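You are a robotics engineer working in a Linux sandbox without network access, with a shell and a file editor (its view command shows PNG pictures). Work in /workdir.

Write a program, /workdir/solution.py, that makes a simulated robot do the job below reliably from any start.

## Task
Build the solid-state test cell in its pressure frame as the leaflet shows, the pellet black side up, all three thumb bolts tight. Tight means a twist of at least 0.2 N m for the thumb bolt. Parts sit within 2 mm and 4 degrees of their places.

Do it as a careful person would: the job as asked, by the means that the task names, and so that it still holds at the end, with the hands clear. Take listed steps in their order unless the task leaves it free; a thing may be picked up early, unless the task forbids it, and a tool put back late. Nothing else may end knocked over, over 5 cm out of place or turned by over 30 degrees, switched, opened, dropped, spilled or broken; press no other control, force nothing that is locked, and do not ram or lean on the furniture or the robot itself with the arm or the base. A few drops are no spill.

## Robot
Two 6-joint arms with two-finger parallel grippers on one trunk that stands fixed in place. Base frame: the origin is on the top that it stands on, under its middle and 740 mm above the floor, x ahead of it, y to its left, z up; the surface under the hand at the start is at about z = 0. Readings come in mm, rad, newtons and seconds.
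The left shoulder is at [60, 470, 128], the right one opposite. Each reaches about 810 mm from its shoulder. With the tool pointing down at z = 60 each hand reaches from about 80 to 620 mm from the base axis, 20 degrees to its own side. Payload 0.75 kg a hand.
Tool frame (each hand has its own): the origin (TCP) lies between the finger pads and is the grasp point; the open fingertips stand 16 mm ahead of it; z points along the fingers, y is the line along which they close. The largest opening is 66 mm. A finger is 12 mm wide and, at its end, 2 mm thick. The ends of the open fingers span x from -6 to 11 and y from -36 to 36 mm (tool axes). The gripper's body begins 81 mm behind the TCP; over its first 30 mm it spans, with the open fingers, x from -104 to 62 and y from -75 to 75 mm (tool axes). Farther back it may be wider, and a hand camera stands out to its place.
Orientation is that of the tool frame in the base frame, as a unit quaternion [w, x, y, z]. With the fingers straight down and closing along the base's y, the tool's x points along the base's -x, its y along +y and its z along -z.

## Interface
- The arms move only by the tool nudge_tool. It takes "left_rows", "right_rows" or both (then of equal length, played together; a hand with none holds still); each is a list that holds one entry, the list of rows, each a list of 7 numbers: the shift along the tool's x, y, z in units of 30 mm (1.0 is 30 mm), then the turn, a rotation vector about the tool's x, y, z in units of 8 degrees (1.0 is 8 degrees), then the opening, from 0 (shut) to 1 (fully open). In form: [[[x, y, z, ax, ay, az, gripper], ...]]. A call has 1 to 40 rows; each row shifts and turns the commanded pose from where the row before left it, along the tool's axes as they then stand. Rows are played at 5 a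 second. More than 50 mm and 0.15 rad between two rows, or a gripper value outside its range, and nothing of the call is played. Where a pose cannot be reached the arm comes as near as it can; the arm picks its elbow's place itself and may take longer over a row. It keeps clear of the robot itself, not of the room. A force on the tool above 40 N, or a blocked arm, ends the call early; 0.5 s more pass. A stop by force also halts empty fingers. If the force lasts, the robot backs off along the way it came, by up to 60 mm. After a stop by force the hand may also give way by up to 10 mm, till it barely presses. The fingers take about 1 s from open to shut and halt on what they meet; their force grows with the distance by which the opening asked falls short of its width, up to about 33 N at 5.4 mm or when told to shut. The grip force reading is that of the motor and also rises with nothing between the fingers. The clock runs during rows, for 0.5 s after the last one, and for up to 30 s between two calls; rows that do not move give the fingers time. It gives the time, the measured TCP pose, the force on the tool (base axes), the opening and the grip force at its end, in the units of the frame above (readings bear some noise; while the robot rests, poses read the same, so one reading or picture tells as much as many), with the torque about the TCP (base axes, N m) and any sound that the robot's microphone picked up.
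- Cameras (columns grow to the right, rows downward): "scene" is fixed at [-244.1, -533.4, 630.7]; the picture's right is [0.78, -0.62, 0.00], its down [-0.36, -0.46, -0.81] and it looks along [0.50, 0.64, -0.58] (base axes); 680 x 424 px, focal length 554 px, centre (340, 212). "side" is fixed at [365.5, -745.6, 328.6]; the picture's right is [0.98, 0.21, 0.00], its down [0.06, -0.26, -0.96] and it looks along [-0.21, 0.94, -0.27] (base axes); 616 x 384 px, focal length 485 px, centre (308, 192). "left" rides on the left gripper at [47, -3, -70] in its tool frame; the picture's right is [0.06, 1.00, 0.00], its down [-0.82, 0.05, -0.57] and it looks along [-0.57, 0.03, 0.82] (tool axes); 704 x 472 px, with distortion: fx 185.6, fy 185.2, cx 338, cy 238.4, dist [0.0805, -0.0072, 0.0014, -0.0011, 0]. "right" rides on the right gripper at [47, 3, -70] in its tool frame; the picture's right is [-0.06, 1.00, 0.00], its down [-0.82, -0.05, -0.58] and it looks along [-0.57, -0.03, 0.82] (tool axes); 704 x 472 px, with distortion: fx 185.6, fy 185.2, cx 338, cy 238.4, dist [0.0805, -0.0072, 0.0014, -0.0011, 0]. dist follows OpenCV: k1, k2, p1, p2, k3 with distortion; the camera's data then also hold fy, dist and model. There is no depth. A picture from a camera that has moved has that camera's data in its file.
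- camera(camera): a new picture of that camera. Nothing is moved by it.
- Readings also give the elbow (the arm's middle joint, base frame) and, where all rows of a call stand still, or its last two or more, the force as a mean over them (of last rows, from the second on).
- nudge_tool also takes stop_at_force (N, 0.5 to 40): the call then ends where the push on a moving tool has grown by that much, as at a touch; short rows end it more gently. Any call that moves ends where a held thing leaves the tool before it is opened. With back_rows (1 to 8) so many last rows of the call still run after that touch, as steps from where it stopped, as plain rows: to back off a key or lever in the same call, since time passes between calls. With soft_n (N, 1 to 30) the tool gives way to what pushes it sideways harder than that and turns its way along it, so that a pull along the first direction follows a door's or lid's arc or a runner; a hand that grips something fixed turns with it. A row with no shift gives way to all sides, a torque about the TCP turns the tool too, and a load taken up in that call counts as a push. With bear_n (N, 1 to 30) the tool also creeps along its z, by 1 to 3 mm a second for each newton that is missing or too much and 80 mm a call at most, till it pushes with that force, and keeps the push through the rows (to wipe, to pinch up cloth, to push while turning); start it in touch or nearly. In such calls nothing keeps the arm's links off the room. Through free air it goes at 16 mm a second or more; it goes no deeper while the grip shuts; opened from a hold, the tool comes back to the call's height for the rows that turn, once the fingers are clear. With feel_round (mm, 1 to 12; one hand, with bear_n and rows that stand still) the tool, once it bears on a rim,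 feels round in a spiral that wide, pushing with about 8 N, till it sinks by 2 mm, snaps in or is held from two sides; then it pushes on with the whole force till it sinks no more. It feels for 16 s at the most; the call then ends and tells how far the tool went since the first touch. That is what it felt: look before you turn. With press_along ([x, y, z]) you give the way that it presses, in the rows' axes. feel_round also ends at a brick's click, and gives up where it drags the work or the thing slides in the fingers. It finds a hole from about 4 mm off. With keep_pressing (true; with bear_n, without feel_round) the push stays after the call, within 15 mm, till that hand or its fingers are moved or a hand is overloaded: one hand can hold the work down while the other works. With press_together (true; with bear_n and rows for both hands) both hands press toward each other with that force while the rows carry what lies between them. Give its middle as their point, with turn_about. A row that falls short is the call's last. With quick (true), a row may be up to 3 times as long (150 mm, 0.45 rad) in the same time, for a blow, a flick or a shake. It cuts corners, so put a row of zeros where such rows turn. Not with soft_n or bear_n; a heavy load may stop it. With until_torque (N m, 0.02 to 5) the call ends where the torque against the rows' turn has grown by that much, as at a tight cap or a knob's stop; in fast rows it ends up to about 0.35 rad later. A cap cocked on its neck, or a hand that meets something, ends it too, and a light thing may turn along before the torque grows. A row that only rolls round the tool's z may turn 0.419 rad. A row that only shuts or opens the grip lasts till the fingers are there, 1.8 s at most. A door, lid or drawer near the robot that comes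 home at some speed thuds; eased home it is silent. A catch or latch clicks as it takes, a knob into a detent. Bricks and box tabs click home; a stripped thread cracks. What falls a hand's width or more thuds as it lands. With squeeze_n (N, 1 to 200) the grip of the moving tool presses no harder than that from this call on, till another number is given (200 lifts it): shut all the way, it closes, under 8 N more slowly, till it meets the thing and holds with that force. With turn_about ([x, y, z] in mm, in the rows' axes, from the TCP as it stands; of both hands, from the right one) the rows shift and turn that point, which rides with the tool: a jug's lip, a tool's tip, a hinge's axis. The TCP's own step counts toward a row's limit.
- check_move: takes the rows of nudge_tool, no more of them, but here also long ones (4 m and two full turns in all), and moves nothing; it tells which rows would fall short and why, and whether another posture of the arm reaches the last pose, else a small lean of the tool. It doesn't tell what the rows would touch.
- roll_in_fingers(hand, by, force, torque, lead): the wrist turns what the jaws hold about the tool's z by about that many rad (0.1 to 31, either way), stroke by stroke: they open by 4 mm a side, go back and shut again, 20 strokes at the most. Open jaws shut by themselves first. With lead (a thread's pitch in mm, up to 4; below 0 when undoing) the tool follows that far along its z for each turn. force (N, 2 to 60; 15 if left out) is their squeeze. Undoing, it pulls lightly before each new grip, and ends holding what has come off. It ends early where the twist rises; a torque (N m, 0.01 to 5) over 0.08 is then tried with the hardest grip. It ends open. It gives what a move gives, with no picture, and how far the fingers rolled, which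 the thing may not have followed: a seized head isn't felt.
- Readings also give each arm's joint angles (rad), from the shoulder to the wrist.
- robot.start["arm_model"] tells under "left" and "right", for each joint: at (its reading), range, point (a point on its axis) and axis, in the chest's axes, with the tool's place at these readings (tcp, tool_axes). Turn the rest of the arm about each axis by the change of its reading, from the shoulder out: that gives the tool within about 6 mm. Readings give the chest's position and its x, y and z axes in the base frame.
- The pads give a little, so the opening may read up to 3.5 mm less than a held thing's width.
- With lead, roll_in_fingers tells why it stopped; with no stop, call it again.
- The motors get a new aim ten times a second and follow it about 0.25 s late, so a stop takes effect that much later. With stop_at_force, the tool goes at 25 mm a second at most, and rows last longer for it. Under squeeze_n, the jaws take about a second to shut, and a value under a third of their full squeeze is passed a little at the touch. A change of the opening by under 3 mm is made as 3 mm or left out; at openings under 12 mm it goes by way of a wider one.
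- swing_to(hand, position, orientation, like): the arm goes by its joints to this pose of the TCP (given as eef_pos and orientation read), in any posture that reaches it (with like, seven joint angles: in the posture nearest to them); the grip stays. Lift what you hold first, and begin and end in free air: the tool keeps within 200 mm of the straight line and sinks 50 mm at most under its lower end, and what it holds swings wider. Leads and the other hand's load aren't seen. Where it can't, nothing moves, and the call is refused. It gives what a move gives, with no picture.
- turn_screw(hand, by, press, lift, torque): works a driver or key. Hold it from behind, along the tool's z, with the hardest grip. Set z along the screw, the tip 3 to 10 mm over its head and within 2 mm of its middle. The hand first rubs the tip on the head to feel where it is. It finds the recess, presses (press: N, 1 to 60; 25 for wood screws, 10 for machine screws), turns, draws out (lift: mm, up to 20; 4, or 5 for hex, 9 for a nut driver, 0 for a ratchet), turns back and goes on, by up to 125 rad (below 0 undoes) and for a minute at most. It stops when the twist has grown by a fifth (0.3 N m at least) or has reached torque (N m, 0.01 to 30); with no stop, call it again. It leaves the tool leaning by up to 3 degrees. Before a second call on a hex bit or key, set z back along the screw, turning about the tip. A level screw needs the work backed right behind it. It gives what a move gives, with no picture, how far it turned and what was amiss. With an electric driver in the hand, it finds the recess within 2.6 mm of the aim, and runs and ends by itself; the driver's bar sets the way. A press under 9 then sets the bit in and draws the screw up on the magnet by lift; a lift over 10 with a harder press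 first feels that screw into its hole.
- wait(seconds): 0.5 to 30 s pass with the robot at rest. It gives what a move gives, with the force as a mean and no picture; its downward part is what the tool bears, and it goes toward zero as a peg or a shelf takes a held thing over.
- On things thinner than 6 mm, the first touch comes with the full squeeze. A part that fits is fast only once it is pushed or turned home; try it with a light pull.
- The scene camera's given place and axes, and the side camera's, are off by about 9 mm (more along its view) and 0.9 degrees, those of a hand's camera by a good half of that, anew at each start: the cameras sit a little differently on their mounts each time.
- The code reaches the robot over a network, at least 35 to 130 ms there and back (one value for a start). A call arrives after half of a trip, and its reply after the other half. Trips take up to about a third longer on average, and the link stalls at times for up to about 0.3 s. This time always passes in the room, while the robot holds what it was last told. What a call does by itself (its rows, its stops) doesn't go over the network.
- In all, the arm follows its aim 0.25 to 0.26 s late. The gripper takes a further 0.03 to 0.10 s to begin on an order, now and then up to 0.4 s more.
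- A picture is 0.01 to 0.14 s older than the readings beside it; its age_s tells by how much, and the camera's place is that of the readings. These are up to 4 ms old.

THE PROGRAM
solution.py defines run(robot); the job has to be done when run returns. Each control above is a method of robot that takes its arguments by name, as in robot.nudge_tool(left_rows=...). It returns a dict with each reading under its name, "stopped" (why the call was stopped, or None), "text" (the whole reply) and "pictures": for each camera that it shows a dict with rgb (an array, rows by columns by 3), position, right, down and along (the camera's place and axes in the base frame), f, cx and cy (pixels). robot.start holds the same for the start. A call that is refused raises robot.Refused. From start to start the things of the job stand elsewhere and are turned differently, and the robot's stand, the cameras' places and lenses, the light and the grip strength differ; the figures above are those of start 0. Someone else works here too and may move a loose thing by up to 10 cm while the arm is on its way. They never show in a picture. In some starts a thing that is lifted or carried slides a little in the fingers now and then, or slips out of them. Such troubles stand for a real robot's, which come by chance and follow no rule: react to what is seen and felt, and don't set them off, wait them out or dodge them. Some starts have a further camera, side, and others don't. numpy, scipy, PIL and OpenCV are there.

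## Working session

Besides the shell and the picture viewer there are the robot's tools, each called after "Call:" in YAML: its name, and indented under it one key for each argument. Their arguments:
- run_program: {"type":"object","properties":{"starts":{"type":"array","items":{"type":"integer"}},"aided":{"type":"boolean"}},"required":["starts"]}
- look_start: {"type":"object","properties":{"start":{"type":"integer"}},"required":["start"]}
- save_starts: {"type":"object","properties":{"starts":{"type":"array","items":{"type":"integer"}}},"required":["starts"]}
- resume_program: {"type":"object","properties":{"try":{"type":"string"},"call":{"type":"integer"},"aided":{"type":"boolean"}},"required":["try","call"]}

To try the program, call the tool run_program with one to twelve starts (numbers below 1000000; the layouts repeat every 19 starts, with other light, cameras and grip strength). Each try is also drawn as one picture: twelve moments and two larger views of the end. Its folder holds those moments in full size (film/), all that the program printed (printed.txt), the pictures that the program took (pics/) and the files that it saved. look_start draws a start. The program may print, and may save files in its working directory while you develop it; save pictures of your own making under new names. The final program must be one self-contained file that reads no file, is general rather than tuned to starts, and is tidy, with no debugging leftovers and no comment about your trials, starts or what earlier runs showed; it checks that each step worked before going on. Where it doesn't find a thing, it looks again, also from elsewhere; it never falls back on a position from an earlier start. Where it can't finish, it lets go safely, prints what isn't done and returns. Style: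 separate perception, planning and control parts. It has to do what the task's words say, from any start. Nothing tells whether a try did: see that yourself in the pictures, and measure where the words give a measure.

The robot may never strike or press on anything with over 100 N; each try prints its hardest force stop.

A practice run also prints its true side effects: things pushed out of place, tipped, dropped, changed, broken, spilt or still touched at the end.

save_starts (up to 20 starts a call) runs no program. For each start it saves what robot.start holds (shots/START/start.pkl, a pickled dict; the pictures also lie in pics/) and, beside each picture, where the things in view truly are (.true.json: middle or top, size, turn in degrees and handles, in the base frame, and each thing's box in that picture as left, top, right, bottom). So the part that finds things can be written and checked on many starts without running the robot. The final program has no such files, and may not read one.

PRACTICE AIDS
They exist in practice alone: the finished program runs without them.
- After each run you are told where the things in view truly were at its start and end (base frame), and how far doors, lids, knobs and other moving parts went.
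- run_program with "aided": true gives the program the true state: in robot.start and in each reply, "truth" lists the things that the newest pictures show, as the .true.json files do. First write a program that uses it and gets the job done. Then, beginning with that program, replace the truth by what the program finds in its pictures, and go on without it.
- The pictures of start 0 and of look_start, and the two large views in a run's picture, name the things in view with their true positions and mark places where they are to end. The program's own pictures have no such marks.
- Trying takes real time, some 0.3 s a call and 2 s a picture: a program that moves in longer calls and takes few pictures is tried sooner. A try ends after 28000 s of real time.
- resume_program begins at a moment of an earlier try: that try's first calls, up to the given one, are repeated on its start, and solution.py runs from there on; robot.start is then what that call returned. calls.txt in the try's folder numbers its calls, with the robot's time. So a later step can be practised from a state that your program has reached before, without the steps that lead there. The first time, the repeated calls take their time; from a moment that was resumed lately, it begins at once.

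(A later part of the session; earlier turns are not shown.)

Call:
run_program:
  starts: [38,39,40,41,46,49,50,53,54,55]

```text
start 38: the program ran to its end; ended at 436 s after 326 calls; force stops 0; side effects: none; picture: runs/023_start38/film.png
truly, at the start (base frame, mm): pressure frame base middle [244.0, 105.0, 11.0], turned 1.0 degrees; white insulator cup middle [195.0, 322.0, 7.0], turned -180.0 degrees; steel piston middle [198.0, 261.0, 19.0], turned 146.0 degrees; seal ring middle [324.0, 256.0, 24.0], turned -91.0 degrees; cell body middle [-4.0, 295.0, 19.0], turned 170.0 degrees; steel jacket middle [136.0, -28.0, 12.0], turned 67.0 degrees; cell pellet middle [325.0, 300.0, 25.0], turned -91.0 degrees; seal ring middle [323.0, 210.0, 24.0], turned -91.0 degrees; brass piston middle [318.0, 545.0, 12.0], turned -144.0 degrees; black insulator cap middle [391.0, -222.0, 7.0], turned -67.0 degrees; pressure plate middle [111.0, -152.0, 14.0], turned -51.0 degrees; spacer sleeve middle [252.0, -25.0, 54.0], turned -87.0 degrees; spacer sleeve middle [255.0, -77.0, 54.0], turned -87.0 degrees; spacer sleeve middle [258.0, -129.0, 54.0], turned -87.0 degrees; thumb bolt middle [299.0, -23.0, 63.0], turned -87.0 degrees; thumb bolt middle [304.0, -76.0, 63.0], turned -87.0 degrees
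truly, at the end (base frame, mm): pressure frame base middle [244.0, 105.0, 11.0], turned 1.0 degrees; white insulator cup middle [244.0, 105.0, 24.0], turned -148.0 degrees; steel piston middle [244.0, 105.0, 46.0], turned 175.0 degrees; seal ring middle [324.0, 256.0, 24.0], turned -91.0 degrees; cell body middle [-4.0, 295.0, 19.0], turned 170.0 degrees; steel jacket middle [136.0, -28.0, 12.0], turned 67.0 degrees; cell pellet middle [325.0, 300.0, 25.0], turned -91.0 degrees; seal ring middle [244.0, 105.0, 41.0], turned -76.0 degrees; brass piston middle [318.0, 545.0, 12.0], turned -144.0 degrees; black insulator cap middle [391.0, -222.0, 7.0], turned -67.0 degrees; pressure plate middle [111.0, -152.0, 14.0], turned -51.0 degrees; spacer sleeve middle [252.0, -25.0, 54.0], turned -87.0 degrees; spacer sleeve middle [255.0, -77.0, 54.0], turned -87.0 degrees; spacer sleeve middle [258.0, -129.0, 54.0], turned -87.0 degrees; thumb bolt middle [299.0, -23.0, 63.0], turned -87.0 degrees; thumb bolt middle [304.0, -76.0, 63.0], turned -87.0 degrees
trouble: swing_to was refused: it found no way there; nothing moved
trouble: swing_to was refused: it found no way there; nothing moved
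trouble: swing_to was refused: it found no way there; nothing moved
trouble: swing_to was refused: it found no way there; nothing moved
trouble: swing_to was refused: it found no way there; nothing moved
trouble: swing_to was refused: it found no way there; nothing moved
trouble: swing_to was refused: it found no way there; nothing moved
Stopped because swing_to was refused: it found no way there; nothing moved. Not done: fit the cell body, fit the steel jacket, fit the pellet, fit the upper seal ring, fit the brass piston, fit the black cap, fit the spacer sleeve, fit the spacer sleeve, fit the spacer sleeve, fit the pressure plate, fit the thumb bolt, fit the thumb bolt, fit the thumb bolt, tighten a thumb bolt, tighten a thumb bolt, tighten a thumb bolt.

start 39: the program ran to its end; ended at 907 s after 680 calls; force stops 0; side effects: none; picture: runs/023_start39/film.png
truly, at the start (base frame, mm): pressure frame base middle [186.0, -66.0, 11.0], turned -82.0 degrees; white insulator cup middle [189.0, 56.0, 7.0], turned 18.0 degrees; steel piston middle [480.0, 173.0, 19.0], turned 80.0 degrees; seal ring middle [289.0, 118.0, 24.0], turned -99.0 degrees; cell body middle [397.0, 232.0, 19.0], turned 17.0 degrees; steel jacket middle [26.0, 134.0, 12.0], turned 56.0 degrees; cell pellet middle [296.0, 162.0, 25.0], turned -99.0 degrees; seal ring middle [282.0, 73.0, 24.0], turned -99.0 degrees; brass piston middle [203.0, 141.0, 12.0], turned -153.0 degrees; black insulator cap middle [300.0, -133.0, 7.0], turned 128.0 degrees; pressure plate middle [4.0, -272.0, 14.0], turned -81.0 degrees; spacer sleeve middle [177.0, -283.0, 54.0], turned -68.0 degrees; spacer sleeve middle [197.0, -332.0, 54.0], turned -68.0 degrees; spacer sleeve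 middle [216.0, -380.0, 54.0], turned -68.0 degrees; thumb bolt middle [221.0, -267.0, 63.0], turned -68.0 degrees; thumb bolt middle [242.0, -315.0, 63.0], turned -68.0 degrees
truly, at the end (base frame, mm): pressure frame base middle [186.0, -66.0, 11.0], turned -82.0 degrees; white insulator cup middle [186.0, -66.0, 24.0], turned 80.0 degrees; steel piston middle [186.0, -67.0, 46.0], turned 21.0 degrees; seal ring middle [289.0, 118.0, 24.0], turned -99.0 degrees; cell body middle [186.0, -67.0, 62.0], turned 64.0 degrees; steel jacket middle [186.0, -67.0, 61.0], turned 132.0 degrees; cell pellet middle [210.0, -37.0, 24.0], turned 177.0 degrees; seal ring middle [186.0, -66.0, 41.0], turned -93.0 degrees; brass piston middle [203.0, 141.0, 12.0], turned -153.0 degrees; black insulator cap middle [300.0, -133.0, 7.0], turned 128.0 degrees; pressure plate middle [4.0, -272.0, 14.0], turned -81.0 degrees; spacer sleeve middle [177.0, -283.0, 54.0], turned -68.0 degrees; spacer sleeve middle [197.0, -332.0, 54.0], turned -68.0 degrees; spacer sleeve middle [216.0, -380.0, 54.0], turned -68.0 degrees; thumb bolt middle [221.0, -267.0, 63.0], turned -68.0 degrees; thumb bolt middle [242.0, -315.0, 63.0], turned -68.0 degrees
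trouble: the lower seal ring has left the fingers
trouble: the lower seal ring is not where it was
trouble: the right arm was stopped: stopped (right hand): the held thing left the tool; the commanded pose is now the measured one
trouble: the left arm was stopped: stopped in row 23 (left hand): the held thing left the tool; the commanded pose is now the measured one
trouble: the pellet is not where it was
trouble: the pellet is not where it was
trouble: the pellet is not where it was
trouble: the pellet is not where it was
trouble: the pellet is not where it was
trouble: the pellet is not where it was
Stopped because the pellet is not where it was. Not done: fit the pellet, fit the upper seal ring, fit the brass piston, fit the black cap, fit the spacer sleeve, fit the spacer sleeve, fit the spacer sleeve, fit the pressure plate, fit the thumb bolt, fit the thumb bolt, fit the thumb bolt, tighten a thumb bolt, tighten a thumb bolt, tighten a thumb bolt.

start 40: the program ran to its end; ended at 604 s after 524 calls; force stops 5, the hardest at 40 N; side effects: tc pellet is still touched; picture: runs/023_start40/film.png
truly, at the start (base frame, mm): pressure frame base middle [210.0, 23.0, 11.0], turned -77.0 degrees; white insulator cup middle [164.0, 289.0, 7.0], turned 29.0 degrees; steel piston middle [454.0, 232.0, 19.0], turned 30.0 degrees; seal ring middle [300.0, 216.0, 24.0], turned -72.0 degrees; cell body middle [36.0, 155.0, 19.0], turned -61.0 degrees; steel jacket middle [373.0, 9.0, 12.0], turned 177.0 degrees; cell pellet middle [286.0, 257.0, 25.0], turned -72.0 degrees; seal ring middle [315.0, 172.0, 24.0], turned -72.0 degrees; brass piston middle [271.0, -115.0, 12.0], turned 139.0 degrees; black insulator cap middle [204.0, -120.0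, 7.0], turned 102.0 degrees; pressure plate middle [9.0, -246.0, 14.0], turned 172.0 degrees; spacer sleeve middle [273.0, -213.0, 54.0], turned -78.0 degrees; spacer sleeve middle [283.0, -263.0, 54.0], turned -78.0 degrees; spacer sleeve middle [293.0, -314.0, 54.0], turned -78.0 degrees; thumb bolt middle [318.0, -204.0, 63.0], turned -78.0 degrees; thumb bolt middle [331.0, -255.0, 63.0], turned -78.0 degrees
truly, at the end (base frame, mm): pressure frame base middle [210.0, 23.0, 11.0], turned -77.0 degrees; white insulator cup middle [210.0, 24.0, 24.0], turned 2.0 degrees; steel piston middle [222.0, 42.0, 42.0], turned -31.0 degrees; seal ring middle [303.0, 212.0, 24.0], turned -71.0 degrees; cell body middle [232.0, 58.0, 41.0], turned -28.0 degrees; steel jacket middle [232.0, 58.0, 41.0], turned 149.0 degrees; cell pellet middle [280.0, 261.0, 24.0], turned -83.0 degrees; brass piston middle [271.0, -115.0, 12.0], turned 139.0 degrees; black insulator cap middle [204.0, -120.0, 7.0], turned 102.0 degrees; pressure plate middle [9.0, -246.0, 14.0], turned 172.0 degrees; spacer sleeve middle [273.0, -213.0, 54.0], turned -78.0 degrees; spacer sleeve middle [283.0, -263.0, 54.0], turned -78.0 degrees; spacer sleeve middle [293.0, -314.0, 54.0], turned -78.0 degrees; thumb bolt middle [318.0, -204.0, 63.0], turned -78.0 degrees; thumb bolt middle [331.0, -255.0, 63.0], turned -78.0 degrees; thumb bolt middle [341.0, -306.0, 63.0], turned -78.0 degrees
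trouble: the left arm was stopped: stopped (left hand): the force on the tool passed its limit at 40 N (the readings are from after the stop); the commanded pose is now the measured one
trouble: the left arm was stopped: stopped in row 4 (left hand): the force on the tool passed its limit at 40 N (the readings are from after the stop); the commanded pose is now the measured one
trouble: the left arm was stopped: stopped in row 2 (left hand): the force on the tool passed its limit at 40 N (the readings are from after the stop); the commanded pose is now the measured one
trouble: the left arm was stopped: stopped in row 4 (left hand): the force on the tool passed its limit at 40 N (the readings are from after the stop); the commanded pose is now the measured one
trouble: the left arm was stopped: stopped in row 4 (left hand): the force on the tool passed its limit at 40 N (the readings are from after the stop); the commanded pose is now the measured one
trouble: the left hand is held back by something
trouble: the left hand is held back by something
trouble: the left hand is held back by something
Stopped because the left hand is held back by something. Not done: fit the pellet, fit the upper seal ring, fit the brass piston, fit the black cap, fit the spacer sleeve, fit the spacer sleeve, fit the spacer sleeve, fit the pressure plate, fit the thumb bolt, fit the thumb bolt, fit the thumb bolt, tighten a thumb bolt, tighten a thumb bolt, tighten a thumb bolt.

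start 41: the program ran to its end; ended at 2373 s after 2061 calls; force stops 0; side effects: none; picture: runs/023_start41/film.png
truly, at the start (base frame, mm): pressure frame base middle [225.0, 6.0, 11.0], turned 49.0 degrees; white insulator cup middle [320.0, 415.0, 7.0], turned -26.0 degrees; steel piston middle [211.0, 314.0, 19.0], turned -75.0 degrees; seal ring middle [363.0, 198.0, 24.0], turned -99.0 degrees; cell body middle [195.0, 160.0, 19.0], turned 62.0 degrees; steel jacket middle [362.0, 51.0, 12.0], turned -13.0 degrees; cell pellet middle [370.0, 242.0, 25.0], turned -99.0 degrees; seal ring middle [355.0, 153.0, 24.0], turned -99.0 degrees; brass piston middle [526.0, 305.0, 12.0], turned 107.0 degrees; black insulator cap middle [358.0, -66.0, 7.0], turned -93.0 degrees; pressure plate middle [69.0, -268.0, 14.0], turned 82.0 degrees; spacer sleeve middle [272.0, -136.0, 54.0], turned -113.0 degrees; spacer sleeve middle [252.0, -184.0, 54.0], turned -113.0 degrees; spacer sleeve middle [231.0, -232.0, 54.0], turned -113.0 degrees; thumb bolt middle [315.0, -155.0, 63.0], turned -113.0 degrees; thumb bolt middle [296.0, -204.0, 63.0], turned -113.0 degrees
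truly, at the end (base frame, mm): pressure frame base middle [225.0, 6.0, 11.0], turned 49.0 degrees; white insulator cup middle [225.0, 6.0, 24.0], turned -52.0 degrees; steel piston middle [225.0, 7.0, 46.0], turned -119.0 degrees; cell body middle [225.0, 6.0, 61.0], turned 46.0 degrees; steel jacket middle [225.0, 6.0, 60.0], turned -27.0 degrees; seal ring middle [225.0, 6.0, 41.0], turned -132.0 degrees; brass piston middle [225.0, 6.0, 83.0], turned -21.0 degrees; black insulator cap middle [225.0, 6.0, 98.0], turned -78.0 degrees; pressure plate middle [223.0, -5.0, 115.0], turned 169.0 degrees; spacer sleeve middle [217.0, -38.0, 61.0], turned -27.0 degrees; spacer sleeve middle [268.0, 20.0, 61.0], turned -82.0 degrees; spacer sleeve middle [191.0, 35.0, 61.0], turned 7.0 degrees; thumb bolt middle [216.0, -38.0, 69.0], turned -142.0 degrees; thumb bolt middle [267.0, 21.0, 69.0], turned 23.0 degrees; thumb bolt middle [191.0, 36.0, 69.0], turned 23.0 degrees; notepad middle [518.0, -550.0, 4.0], turned -95.0 degrees
trouble: the left arm was stopped: stopped in row 13 (left hand): the held thing left the tool; the commanded pose is now the measured one
trouble: the steel piston is not where it was
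trouble: the upper seal ring won't go in
trouble: the upper seal ring won't go in
trouble: the left arm was stopped: stopped in row 6 (left hand): the held thing left the tool; the commanded pose is now the measured one
trouble: the brass piston won't go in

start 46: the program ran to its end; ended at 792 s after 593 calls; force stops 0; side effects: none; picture: runs/023_start46/film.png
truly, at the start (base frame, mm): pressure frame base middle [146.0, 86.0, 11.0], turned -75.0 degrees; white insulator cup middle [160.0, 229.0, 7.0], turned 72.0 degrees; steel piston middle [10.0, 266.0, 19.0], turned -155.0 degrees; seal ring middle [307.0, 248.0, 24.0], turned -100.0 degrees; cell body middle [347.0, 135.0, 19.0], turned -3.0 degrees; steel jacket middle [187.0, -59.0, 12.0], turned 45.0 degrees; cell pellet middle [314.0, 291.0, 25.0], turned -100.0 degrees; seal ring middle [299.0, 202.0, 24.0], turned -100.0 degrees; brass piston middle [217.0, 360.0, 12.0], turned -55.0 degrees; black insulator cap middle [248.0, -319.0, 7.0], turned -162.0 degrees; pressure plate middle [134.0, -254.0, 14.0], turned 46.0 degrees; spacer sleeve middle [315.0, -76.0, 54.0], turned -90.0 degrees; spacer sleeve middle [315.0, -128.0, 54.0], turned -90.0 degrees; spacer sleeve middle [315.0, -180.0, 54.0], turned -90.0 degrees; thumb bolt middle [361.0, -77.0, 63.0], turned -90.0 degrees; thumb bolt middle [363.0, -129.0, 63.0], turned -90.0 degrees
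truly, at the end (base frame, mm): pressure frame base middle [146.0, 86.0, 11.0], turned -75.0 degrees; white insulator cup middle [146.0, 86.0, 24.0], turned 133.0 degrees; steel piston middle [145.0, 86.0, 46.0], turned -33.0 degrees; seal ring middle [150.0, 92.0, 83.0], turned -80.0 degrees; cell body middle [145.0, 86.0, 62.0], turned 41.0 degrees; steel jacket middle [145.0, 86.0, 61.0], turned -1.0 degrees; cell pellet middle [145.0, 86.0, 68.0], turned -94.0 degrees; brass piston middle [217.0, 360.0, 12.0], turned -55.0 degrees; black insulator cap middle [248.0, -319.0, 7.0], turned -162.0 degrees; pressure plate middle [134.0, -254.0, 14.0], turned 46.0 degrees; spacer sleeve middle [315.0, -76.0, 54.0], turned -90.0 degrees; spacer sleeve middle [315.0, -128.0, 54.0], turned -90.0 degrees; spacer sleeve middle [315.0, -180.0, 54.0], turned -90.0 degrees; thumb bolt middle [361.0, -77.0, 63.0], turned -90.0 degrees; thumb bolt middle [363.0, -129.0, 63.0], turned -90.0 degrees; thumb bolt middle [363.0, -181.0, 63.0], turned -90.0 degrees
trouble: the left arm was stopped: stopped in row 4 (left hand): the held thing left the tool; the commanded pose is now the measured one
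trouble: the left arm was stopped: stopped in row 3 (left hand): the held thing left the tool; the commanded pose is now the measured one
trouble: the left arm was stopped: stopped in row 4 (left hand): the held thing left the tool; the commanded pose is now the measured one
trouble: the left arm was stopped: stopped in row 18 (left hand): the held thing left the tool; the commanded pose is now the measured one
trouble: the upper seal ring is not where it was
trouble: the upper seal ring is not where it was
trouble: the upper seal ring is not where it was
Stopped because the upper seal ring is not where it was. Not done: fit the upper seal ring, fit the brass piston, fit the black cap, fit the spacer sleeve, fit the spacer sleeve, fit the spacer sleeve, fit the pressure plate, fit the thumb bolt, fit the thumb bolt, fit the thumb bolt, tighten a thumb bolt, tighten a thumb bolt, tighten a thumb bolt.

start 49: the program ran to its end; ended at 495 s after 353 calls; force stops 0; side effects: none; picture: runs/023_start49/film.png
truly, at the start (base frame, mm): pressure frame base middle [177.0, -76.0, 11.0], turned -170.0 degrees; white insulator cup middle [46.0, 242.0, 7.0], turned 150.0 degrees; steel piston middle [330.0, 239.0, 19.0], turned 158.0 degrees; seal ring middle [200.0, 114.0, 24.0], turned -90.0 degrees; cell body middle [229.0, 313.0, 19.0], turned -124.0 degrees; steel jacket middle [-66.0, 168.0, 12.0], turned 12.0 degrees; cell pellet middle [199.0, 158.0, 25.0], turned -90.0 degrees; seal ring middle [200.0, 68.0, 24.0], turned -90.0 degrees; brass piston middle [104.0, 138.0, 12.0], turned 173.0 degrees; black insulator cap middle [87.0, 44.0, 7.0], turned 110.0 degrees; pressure plate middle [-37.0, -327.0, 14.0], turned 175.0 degrees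; spacer sleeve middle [161.0, -227.0, 54.0], turned -112.0 degrees; spacer sleeve middle [142.0, -275.0, 54.0], turned -112.0 degrees; spacer sleeve middle [122.0, -323.0, 54.0], turned -112.0 degrees; thumb bolt middle [204.0, -245.0, 63.0], turned -112.0 degrees; thumb bolt middle [186.0, -295.0, 63.0], turned -112.0 degrees
truly, at the end (base frame, mm): pressure frame base middle [177.0, -76.0, 11.0], turned -170.0 degrees; white insulator cup middle [177.0, -76.0, 24.0], turned -149.0 degrees; steel piston middle [176.0, -76.0, 46.0], turned 125.0 degrees; seal ring middle [199.0, 113.0, 24.0], turned -90.0 degrees; cell body middle [176.0, -76.0, 62.0], turned -49.0 degrees; steel jacket middle [-95.0, 159.0, 12.0], turned -60.0 degrees; cell pellet middle [199.0, 157.0, 25.0], turned -90.0 degrees; seal ring middle [176.0, -76.0, 41.0], turned -117.0 degrees; brass piston middle [104.0, 138.0, 12.0], turned 173.0 degrees; black insulator cap middle [87.0, 44.0, 7.0], turned 110.0 degrees; pressure plate middle [-37.0, -327.0, 14.0], turned 175.0 degrees; spacer sleeve middle [161.0, -227.0, 54.0], turned -112.0 degrees; spacer sleeve middle [142.0, -275.0, 54.0], turned -112.0 degrees; spacer sleeve middle [122.0, -323.0, 54.0], turned -112.0 degrees; thumb bolt middle [204.0, -245.0, 63.0], turned -112.0 degrees; thumb bolt middle [186.0, -295.0, 63.0], turned -112.0 degrees
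trouble: the steel piston is not where it was
trouble: the steel jacket is not where it was
trouble: no arm can bring the steel jacket to its place
trouble: no arm can bring the steel jacket to its place
trouble: no arm can bring the steel jacket to its place
trouble: no arm can bring the steel jacket to its place
trouble: no arm can bring the steel jacket to its place
trouble: no arm can bring the steel jacket to its place
Stopped because no arm can bring the steel jacket to its place. Not done: fit the steel jacket, fit the pellet, fit the upper seal ring, fit the brass piston, fit the black cap, fit the spacer sleeve, fit the spacer sleeve, fit the spacer sleeve, fit the pressure plate, fit the thumb bolt, fit the thumb bolt, fit the thumb bolt, tighten a thumb bolt, tighten a thumb bolt, tighten a thumb bolt.

start 50: the program ran to its end; ended at 2625 s after 2132 calls; force stops 0; side effects: none; picture: runs/023_start50/film.png
truly, at the start (base frame, mm): pressure frame base middle [140.0, 78.0, 11.0], turned 23.0 degrees; white insulator cup middle [-18.0, 104.0, 7.0], turned 158.0 degrees; steel piston middle [94.0, -92.0, 19.0], turned 114.0 degrees; seal ring middle [276.0, 244.0, 24.0], turned -93.0 degrees; cell body middle [188.0, 426.0, 19.0], turned 0.0 degrees; steel jacket middle [221.0, -58.0, 12.0], turned 16.0 degrees; cell pellet middle [279.0, 288.0, 25.0], turned -93.0 degrees; seal ring middle [274.0, 198.0, 24.0], turned -93.0 degrees; brass piston middle [139.0, 333.0, 12.0], turned 53.0 degrees; black insulator cap middle [335.0, -318.0, 7.0], turned 1.0 degrees; pressure plate middle [176.0, -219.0, 14.0], turned 32.0 degrees; spacer sleeve middle [303.0, -43.0, 54.0], turned -89.0 degrees; spacer sleeve middle [305.0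, -95.0, 54.0], turned -89.0 degrees; spacer sleeve middle [306.0, -147.0, 54.0], turned -89.0 degrees; thumb bolt middle [350.0, -43.0, 63.0], turned -89.0 degrees; thumb bolt middle [353.0, -96.0, 63.0], turned -89.0 degrees
truly, at the end (base frame, mm): pressure frame base middle [147.0, 80.0, 11.0], turned 21.0 degrees; white insulator cup middle [146.0, 79.0, 24.0], turned -103.0 degrees; steel piston middle [147.0, 79.0, 46.0], turned 116.0 degrees; seal ring middle [147.0, 79.0, 80.0], turned -47.0 degrees; cell body middle [147.0, 79.0, 61.0], turned -2.0 degrees; steel jacket middle [147.0, 79.0, 60.0], turned -45.0 degrees; cell pellet middle [147.0, 79.0, 68.0], turned -46.0 degrees; seal ring middle [147.0, 79.0, 41.0], turned -47.0 degrees; brass piston middle [147.0, 79.0, 83.0], turned 110.0 degrees; black insulator cap middle [147.0, 79.0, 98.0], turned -47.0 degrees; pressure plate middle [139.0, 71.0, 115.0], turned 141.0 degrees; spacer sleeve middle [130.0, 122.0, 61.0], turned -149.0 degrees; spacer sleeve middle [118.0, 45.0, 61.0], turned 179.0 degrees; spacer sleeve middle [191.0, 73.0, 61.0], turned 33.0 degrees; thumb bolt middle [130.0, 122.0, 69.0], turned -57.0 degrees; thumb bolt middle [118.0, 45.0, 69.0], turned -75.0 degrees
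trouble: the left arm was stopped: stopped in row 13 (left hand): the held thing left the tool; the commanded pose is now the measured one
trouble: the left arm was stopped: stopped (left hand): the held thing left the tool; the commanded pose is now the measured one

start 53: the program ran to its end; ended at 1922 s after 2104 calls; force stops 0; side effects: none; picture: runs/023_start53/film.png
truly, at the start (base frame, mm): pressure frame base middle [233.0, 55.0, 11.0], turned -92.0 degrees; white insulator cup middle [90.0, 127.0, 7.0], turned 110.0 degrees; steel piston middle [-44.0, 178.0, 19.0], turned -55.0 degrees; seal ring middle [281.0, 216.0, 24.0], turned -100.0 degrees; cell body middle [143.0, 209.0, 19.0], turned 129.0 degrees; steel jacket middle [406.0, 243.0, 12.0], turned 83.0 degrees; cell pellet middle [289.0, 259.0, 25.0], turned -100.0 degrees; seal ring middle [273.0, 170.0, 24.0], turned -100.0 degrees; brass piston middle [166.0, 346.0, 12.0], turned 132.0 degrees; black insulator cap middle [161.0, -77.0, 7.0], turned 58.0 degrees; pressure plate middle [71.0, -237.0, 14.0], turned 52.0 degrees; spacer sleeve middle [215.0, -211.0, 54.0], turned -72.0 degrees; spacer sleeve middle [231.0, -260.0, 54.0], turned -72.0 degrees; spacer sleeve middle [247.0, -310.0, 54.0], turned -72.0 degrees; thumb bolt middle [259.0, -197.0, 63.0], turned -72.0 degrees; thumb bolt middle [277.0, -247.0, 63.0], turned -72.0 degrees
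truly, at the end (base frame, mm): pressure frame base middle [233.0, 55.0, 11.0], turned -92.0 degrees; white insulator cup middle [233.0, 54.0, 24.0], turned 52.0 degrees; steel piston middle [234.0, 54.0, 46.0], turned -17.0 degrees; seal ring middle [234.0, 54.0, 81.0], turned -122.0 degrees; cell body middle [234.0, 54.0, 62.0], turned 136.0 degrees; steel jacket middle [234.0, 54.0, 61.0], turned 46.0 degrees; seal ring middle [234.0, 54.0, 41.0], turned -106.0 degrees; brass piston middle [164.0, 347.0, 12.0], turned 126.0 degrees; black insulator cap middle [161.0, -77.0, 7.0], turned 58.0 degrees; pressure plate middle [71.0, -237.0, 14.0], turned 52.0 degrees; spacer sleeve middle [215.0, -211.0, 54.0], turned -72.0 degrees; spacer sleeve middle [231.0, -260.0, 54.0], turned -72.0 degrees; spacer sleeve middle [247.0, -310.0, 54.0], turned -72.0 degrees; thumb bolt middle [259.0, -197.0, 63.0], turned -72.0 degrees; thumb bolt middle [277.0, -247.0, 63.0], turned -72.0 degrees; thumb bolt middle [294.0, -296.0, 63.0], turned -72.0 degrees
trouble: the brass piston won't go in
trouble: the brass piston won't go in
trouble: the brass piston won't go in
trouble: the brass piston won't go in
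trouble: the brass piston won't go in
trouble: the brass piston won't go in
trouble: the brass piston won't go in
Stopped because the brass piston won't go in. Not done: fit the brass piston, fit the black cap, fit the spacer sleeve, fit the spacer sleeve, fit the spacer sleeve, fit the pressure plate, fit the thumb bolt, fit the thumb bolt, fit the thumb bolt, tighten a thumb bolt, tighten a thumb bolt, tighten a thumb bolt.

start 54: the program ran to its end; ended at 2004 s after 2222 calls; force stops 0; side effects: none; picture: runs/023_start54/film.png
truly, at the start (base frame, mm): pressure frame base middle [262.0, 109.0, 11.0], turned -61.0 degrees; white insulator cup middle [334.0, 270.0, 7.0], turned -84.0 degrees; steel piston middle [246.0, 250.0, 19.0], turned -103.0 degrees; seal ring middle [406.0, 235.0, 24.0], turned -88.0 degrees; cell body middle [181.0, 277.0, 19.0], turned -125.0 degrees; steel jacket middle [111.0, 49.0, 12.0], turned 99.0 degrees; cell pellet middle [404.0, 279.0, 25.0], turned -88.0 degrees; seal ring middle [408.0, 189.0, 24.0], turned -88.0 degrees; brass piston middle [405.0, 397.0, 12.0], turned 85.0 degrees; black insulator cap middle [303.0, -245.0, 7.0], turned -87.0 degrees; pressure plate middle [253.0, -94.0, 14.0], turned 176.0 degrees; spacer sleeve middle [400.0, -106.0, 54.0], turned -93.0 degrees; spacer sleeve middle [397.0, -158.0, 54.0], turned -93.0 degrees; spacer sleeve middle [394.0, -210.0, 54.0], turned -93.0 degrees; thumb bolt middle [446.0, -110.0, 63.0], turned -93.0 degrees; thumb bolt middle [445.0, -162.0, 63.0], turned -93.0 degrees
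truly, at the end (base frame, mm): pressure frame base middle [263.0, 109.0, 11.0], turned -61.0 degrees; white insulator cup middle [263.0, 109.0, 24.0], turned -124.0 degrees; steel piston middle [263.0, 108.0, 46.0], turned -79.0 degrees; seal ring middle [260.0, 114.0, 83.0], turned -110.0 degrees; cell body middle [263.0, 108.0, 62.0], turned -125.0 degrees; steel jacket middle [263.0, 108.0, 61.0], turned -170.0 degrees; seal ring middle [263.0, 108.0, 41.0], turned -102.0 degrees; brass piston middle [406.0, 395.0, 12.0], turned 85.0 degrees; black insulator cap middle [303.0, -245.0, 7.0], turned -87.0 degrees; pressure plate middle [253.0, -94.0, 14.0], turned 176.0 degrees; spacer sleeve middle [400.0, -106.0, 54.0], turned -93.0 degrees; spacer sleeve middle [397.0, -158.0, 54.0], turned -93.0 degrees; spacer sleeve middle [394.0, -210.0, 54.0], turned -93.0 degrees; thumb bolt middle [446.0, -110.0, 63.0], turned -93.0 degrees; thumb bolt middle [445.0, -162.0, 63.0], turned -93.0 degrees; thumb bolt middle [442.0, -214.0, 63.0], turned -93.0 degrees
trouble: the steel piston is not where it was
trouble: the upper seal ring won't go in
trouble: the brass piston won't go in
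trouble: the brass piston won't go in
trouble: the brass piston won't go in
trouble: the brass piston won't go in
trouble: the brass piston won't go in
trouble: the brass piston won't go in
trouble: the brass piston won't go in
Stopped because the brass piston won't go in. Not done: fit the brass piston, fit the black cap, fit the spacer sleeve, fit the spacer sleeve, fit the spacer sleeve, fit the pressure plate, fit the thumb bolt, fit the thumb bolt, fit the thumb bolt, tighten a thumb bolt, tighten a thumb bolt, tighten a thumb bolt.

start 55: the program ran to its end; ended at 589 s after 370 calls; force stops 0; side effects: none; picture: runs/023_start55/film.png
truly, at the start (base frame, mm): pressure frame base middle [159.0, -12.0, 11.0], turned -71.0 degrees; white insulator cup middle [112.0, 173.0, 7.0], turned 66.0 degrees; steel piston middle [293.0, -1.0, 19.0], turned 160.0 degrees; seal ring middle [265.0, 234.0, 24.0], turned -81.0 degrees; cell body middle [92.0, 331.0, 19.0], turned -36.0 degrees; steel jacket middle [174.0, 131.0, 12.0], turned -1.0 degrees; cell pellet middle [258.0, 277.0, 25.0], turned -81.0 degrees; seal ring middle [272.0, 188.0, 24.0], turned -81.0 degrees; brass piston middle [287.0, 60.0, 12.0], turned 107.0 degrees; black insulator cap middle [319.0, -74.0, 7.0], turned -110.0 degrees; pressure plate middle [-27.0, -166.0, 14.0], turned -87.0 degrees; spacer sleeve middle [182.0, -165.0, 54.0], turned -73.0 degrees; spacer sleeve middle [198.0, -215.0, 54.0], turned -73.0 degrees; spacer sleeve middle [213.0, -264.0, 54.0], turned -73.0 degrees; thumb bolt middle [227.0, -152.0, 63.0], turned -73.0 degrees; thumb bolt middle [245.0, -202.0, 63.0], turned -73.0 degrees
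truly, at the end (base frame, mm): pressure frame base middle [159.0, -12.0, 11.0], turned -71.0 degrees; white insulator cup middle [159.0, -12.0, 24.0], turned 66.0 degrees; steel piston middle [159.0, -12.0, 46.0], turned 84.0 degrees; seal ring middle [265.0, 234.0, 24.0], turned -81.0 degrees; cell body middle [92.0, 331.0, 19.0], turned -36.0 degrees; steel jacket middle [174.0, 131.0, 12.0], turned -1.0 degrees; cell pellet middle [258.0, 277.0, 25.0], turned -81.0 degrees; seal ring middle [239.0, 105.0, 2.0], turned -70.0 degrees; brass piston middle [287.0, 60.0, 12.0], turned 107.0 degrees; black insulator cap middle [319.0, -74.0, 7.0], turned -110.0 degrees; pressure plate middle [-27.0, -166.0, 14.0], turned -87.0 degrees; spacer sleeve middle [182.0, -165.0, 54.0], turned -73.0 degrees; spacer sleeve middle [198.0, -215.0, 54.0], turned -73.0 degrees; spacer sleeve middle [213.0, -264.0, 54.0], turned -73.0 degrees; thumb bolt middle [227.0, -152.0, 63.0], turned -73.0 degrees; thumb bolt middle [245.0, -202.0, 63.0], turned -73.0 degrees
trouble: the lower seal ring is not where it was
trouble: the right arm was stopped: stopped in row 6 (right hand): the held thing left the tool; the commanded pose is now the measured one
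trouble: the lower seal ring is not where it was
trouble: the lower seal ring is not where it was
trouble: the lower seal ring is not where it was
trouble: the lower seal ring is not where it was
Stopped because the lower seal ring is not where it was. Not done: fit the lower seal ring, fit the cell body, fit the steel jacket, fit the pellet, fit the upper seal ring, fit the brass piston, fit the black cap, fit the spacer sleeve, fit the spacer sleeve, fit the spacer sleeve, fit the pressure plate, fit the thumb bolt, fit the thumb bolt, fit the thumb bolt, tighten a thumb bolt, tighten a thumb bolt, tighten a thumb bolt.
```

```bash
cd /workdir; tail -40 tmp/mon.txt; cat dev/trace.py; ls runs/023_start41; du -sh runs; df -h . | tail -1
```

```text
22:54 827 3157 0.00 186/78 177/58 160/62 158/58 15/7 15/5 15/7 15/7 14/130 
22:56 829 3154 0.14 186/78 178/59 160/62 158/59 15/7 15/5 15/7 15/7 14/131 
22:58 833 3150 0.03 186/79 178/60 161/65 158/60 15/8 15/6 15/7 15/8 14/132 
23:00 832 3151 0.17 186/79 178/60 161/69 159/61 15/8 15/6 15/8 15/8 14/132 
23:02 834 3150 0.12 186/79 178/61 161/71 159/61 15/8 15/6 15/8 15/8 14/133 
23:04 836 3147 0.03 186/79 178/62 161/72 159/62 15/9 15/6 15/8 15/9 14/134 
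23:06 837 3146 0.00 186/79 178/62 161/73 159/63 15/9 15/6 15/8 15/9 14/135 
23:08 837 3147 0.00 186/80 178/63 161/74 159/63 15/9 15/6 15/9 15/10 14/136 
23:10 838 3146 0.15 186/80 178/64 161/64 161/75 15/10 15/7 15/9 15/10 14/137 
23:12 838 3146 0.02 187/80 178/64 161/65 161/76 15/10 15/7 15/9 15/10 14/138 
23:14 838 3146 0.00 187/80 178/65 161/65 161/76 15/11 15/7 15/9 15/11 14/138 
23:16 753 3231 0.00 187/81 178/66 161/76 15/11 15/7 15/9 15/11 14/139 
23:18 716 3268 0.21 187/81 179/67 161/76 15/12 15/7 15/9 14/140 
23:20 594 3390 0.03 187/81 161/77 15/7 15/9 14/141 
23:22 567 3416 0.02 187/82 161/77 15/8 15/10 14/142 
23:24 573 3411 0.02 187/82 161/77 15/8 15/10 14/143 
23:26 568 3416 0.07 187/82 161/78 15/8 15/10 14/144 
23:28 569 3414 0.06 187/82 161/78 15/8 15/10 14/145 
23:30 569 3415 0.09 187/83 161/78 15/8 15/10 14/146 
23:32 569 3415 0.17 187/83 161/78 15/8 15/10 14/146 
23:34 570 3413 0.02 187/83 161/79 15/9 15/10 14/147 
23:36 571 3413 0.00 187/84 161/79 15/9 15/10 14/148 
23:38 571 3413 0.12 187/84 161/79 15/9 15/11 14/149 
23:40 473 3511 0.01 187/84 15/9 15/11 14/150 
23:42 461 3523 0.00 187/84 15/9 14/151 
23:44 459 3524 0.00 187/84 15/9 14/152 
23:46 460 3523 0.01 187/85 15/9 14/153 
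23:48 457 3527 0.00 187/85 15/10 14/154 
23:50 456 3527 0.00 187/85 15/10 14/155 
23:52 456 3528 0.00 187/85 15/10 14/156 
23:54 457 3527 0.00 187/86 15/10 14/156 
23:56 456 3528 0.00 187/86 15/10 14/157 
23:58 458 3526 0.00 187/86 15/10 14/158 
00:00 457 3527 0.00 187/86 15/10 14/159 
00:02 456 3528 0.00 187/86 15/11 14/160 
00:04 455 3529 0.08 187/86 15/11 14/161 
00:06 455 3529 0.05 187/87 15/11 14/162 
00:08 455 3529 0.03 187/87 15/11 14/163 
00:10 455 3528 0.00 188/88 15/11 14/164 
00:12 314 3670 0.00 15/11 14/164 


import pickle,sys,traceback
LOG,MOVES=[],[]; NOTES=open('notes.txt','w'); JOB=[]
def fmt(x): return np.round(x,2).tolist() if isinstance(x,(np.ndarray,float)) else x
def note(*a): print('%4d'%JOB[0].arms[0].link.readings['time_s'],*map(fmt,a),flush=True,file=NOTES)
def hook(owner,name,after=None,before=None):
    f=owner[name] if isinstance(owner,dict) else getattr(owner,name)
    def g(*a,**k):
        b=before and before(*a,**k); r=f(*a,**k)
        if after: after(r,b,*a,**k)
        return r
    owner.__setitem__(name,g) if isinstance(owner,dict) else setattr(owner,name,g)
def logged_look(p,_,arm):
    w=JOB[0].world; fr=sys._getframe(2); tag=fr.f_code.co_name+'<'+fr.f_back.f_code.co_name
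    LOG.append(dict(n=len(LOG)+1,tag=tag,side=arm.side,angles=p.angles,tool=(p.tool.p,p.tool.R),mount=(p.mount.p,p.mount.R),opening=p.opening,lens=(p.focal,p.centre,p.distortion),
        base=w.base and (w.base.p,w.base.R),things=[(t.kind.name,t.pose.p,t.pose.R,t.fitted is not None) for t in w.things],fixtures=[(v.p,v.R) for v in w.fixtures.values()],
        hold=arm.hold and (arm.hold.kind.name,arm.hold.pose.p,arm.hold.pose.R),t=arm.link.readings['time_s'],step=JOB[0].to_fit[0][0].name if JOB[0].to_fit else 'tighten'))
G=globals(); N=lambda:'#%d'%len(LOG)
hook(Arm,'look',logged_look)
for n in('swing','play'): hook(Arm,n,lambda r,b,arm,aim,n=n,**k:MOVES.append((n,arm.side,b[0],arm.aimed,b[1],arm.angles,arm.link.readings['time_s'],arm.hold and arm.hold.kind.name,arm.bias.copy(),arm.reading('moment'),arm.reading('force'),arm.calibration.values.copy())),lambda arm,*a,**k:(arm.aimed,arm.angles))
hook(Arm,'check',None,lambda arm,r:r['stopped'] and note('STOP',r['stopped'][:170]))
hook(Link,'call',lambda r,b,link,name,**k:[note('SOUND',l) for l in r['text'].split('\n') if 'sound' in l.lower() or 'hear' in l.lower()])
hook(Scout,'take_stock',lambda r,b,s:note('stock',len(s.world.things),len(s.world.fixtures),[len(a.calibration.base_sightings) for a in s.arms]))
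hook(Scout,'survey',lambda r,b,s:note('survey',s.world.base.p,s.world.base.yaw/DEG,[len(a.calibration.base_sightings) for a in s.arms],[fmt(a.calibration.values[:6]/DEG) for a in s.arms]))
hook(Scout,'find',lambda r,b,s,t:note('found',t.kind.name,t.pose.p,'from',b),lambda s,t:t.pose.p)
hook(G,'search',lambda r,b,p,shape,*a,**k:note('  search',round(shape.radius),shape.height,r.support,r.pose and r.pose.p))
hook(G,'see_loose',lambda r,b,p,t,w,s:note('  loose',N(),r.pose.p-t.pose.p,r.support,r.points,tint([p],r.pose.apply(LOOKS[t.kind.shape].probe)) if s>5 else ''))
hook(G,'see_held',lambda r,b,p,h,w:note('  held',N(),p.tool.R.T@(p.tool@h.pose).change_to(r.pose)[:3],p.tool.R.T@(p.tool@h.pose).change_to(r.pose)[3:]/DEG,r.support,r.points,'z',r.pose.p[2]))
hook(G,'see_base',lambda r,b,p,w,*a:note('  base',N(),r and np.r_[w.base.change_to(r.pose if hasattr(r,'pose') else r)[:3],wrap(r.yaw-w.base.yaw)/DEG]))
hook(G,'see_fitted',lambda r,b,p,t,base,*a,**k:note('  fitted',t.kind.name,base.local(r.pose.p),r.pose.tilt/DEG,r.support,r.points))
hook(Fitter,'take',lambda r,b,f,t:note('  hold',t.arm.hold.pose.p,t.arm.opening,t.arm.reading('finger_force')),lambda f,t:note('TAKE',t.thing.kind.name,t.arm.side,round(t.lean/DEG),t.thing.pose.p,'to',t.place.p))
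def fed(r,b,f,arm,tool,depth):
    pt=arm.hold.pose.p; D=[np.r_[arm.calibration.tool(m[5]).apply(pt)-tool.apply(pt),m[10][2]] for m in MOVES[b:] if m[0]=='swing']
    note('  feed',round(depth,1),len(D),'end %.1f(%.1f,%.1f)%.0fN |'%(D[-1][2],D[-1][0],D[-1][1],D[-1][3]),' '.join('%.1f(%.1f,%.1f)%.0f'%(d[2],d[0],d[1],d[3]) for d in D))
hook(Fitter,'feed',fed,lambda *a:len(MOVES))
hook(G,'see_bolt_tip',lambda r,b,ps,bolt:note('  tip',N(),r.p-bolt.p))
hook(Fitter,'drop_in',lambda r,b,f,arm:note('  drop_in',r,arm.opening))
hook(Fitter,'check_seat',lambda r,b,f,t,*a:note('SEAT',t.kind.name,r))
hook(G,'search_leaflet',lambda r,b,*a:note('  leaflet',r.support,r.pose and np.r_[r.pose.p[:2],r.pose.yaw/DEG]))
hook(Turner,'tighten',None,lambda t:note('TIGHTEN',t.arm.side,t.strokes.lean/DEG,(t.strokes.first-t.strokes.last)/DEG))
hook(Turner,'watch',lambda r,b,t:note('  bolt',N(),r))
hook(Arm,'turn',lambda r,b,arm,way,tq:note('  turn',r,round(wrap(yaw_and_lean(arm.tool)[0]-yaw_and_lean(way[-1])[0])/DEG),arm.reading('moment'),arm.miss(way[-1],HUB),arm.opening))
hook(Turner,'torque_up',lambda r,b,t:note('  torque',r,' '.join('%.1f:%.2f'%(wrap(yaw_and_lean(t.arm.calibration.tool(m[5]))[0]-t.strokes.first)/DEG,m[9][2]) for m in MOVES[b:] if m[0]=='swing')),lambda t:len(MOVES))
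hook(Job,'recover',None,lambda j,t:note('RECOVER',t))
hook(Job,'give_up',None,lambda j,t:note('GIVE UP',t))
hook(Job,'__init__',lambda r,b,j,robot:JOB.append(j))
def print(*a,_p=print,**k):
    if 'file' in k or not str(a[0]).startswith(('fitted','tight')): _p(*a,**k)
_run=run
def run(robot):
    try: _run(robot); note('END')
    finally: pickle.dump((LOG,MOVES),open('log.pkl','wb'))
calls.txt
film
film.png
log.pkl
notes.txt
pics
printed.txt
solution.py
2.0G	runs
/dev/vda        252G  4.0G   78G   5% /
```

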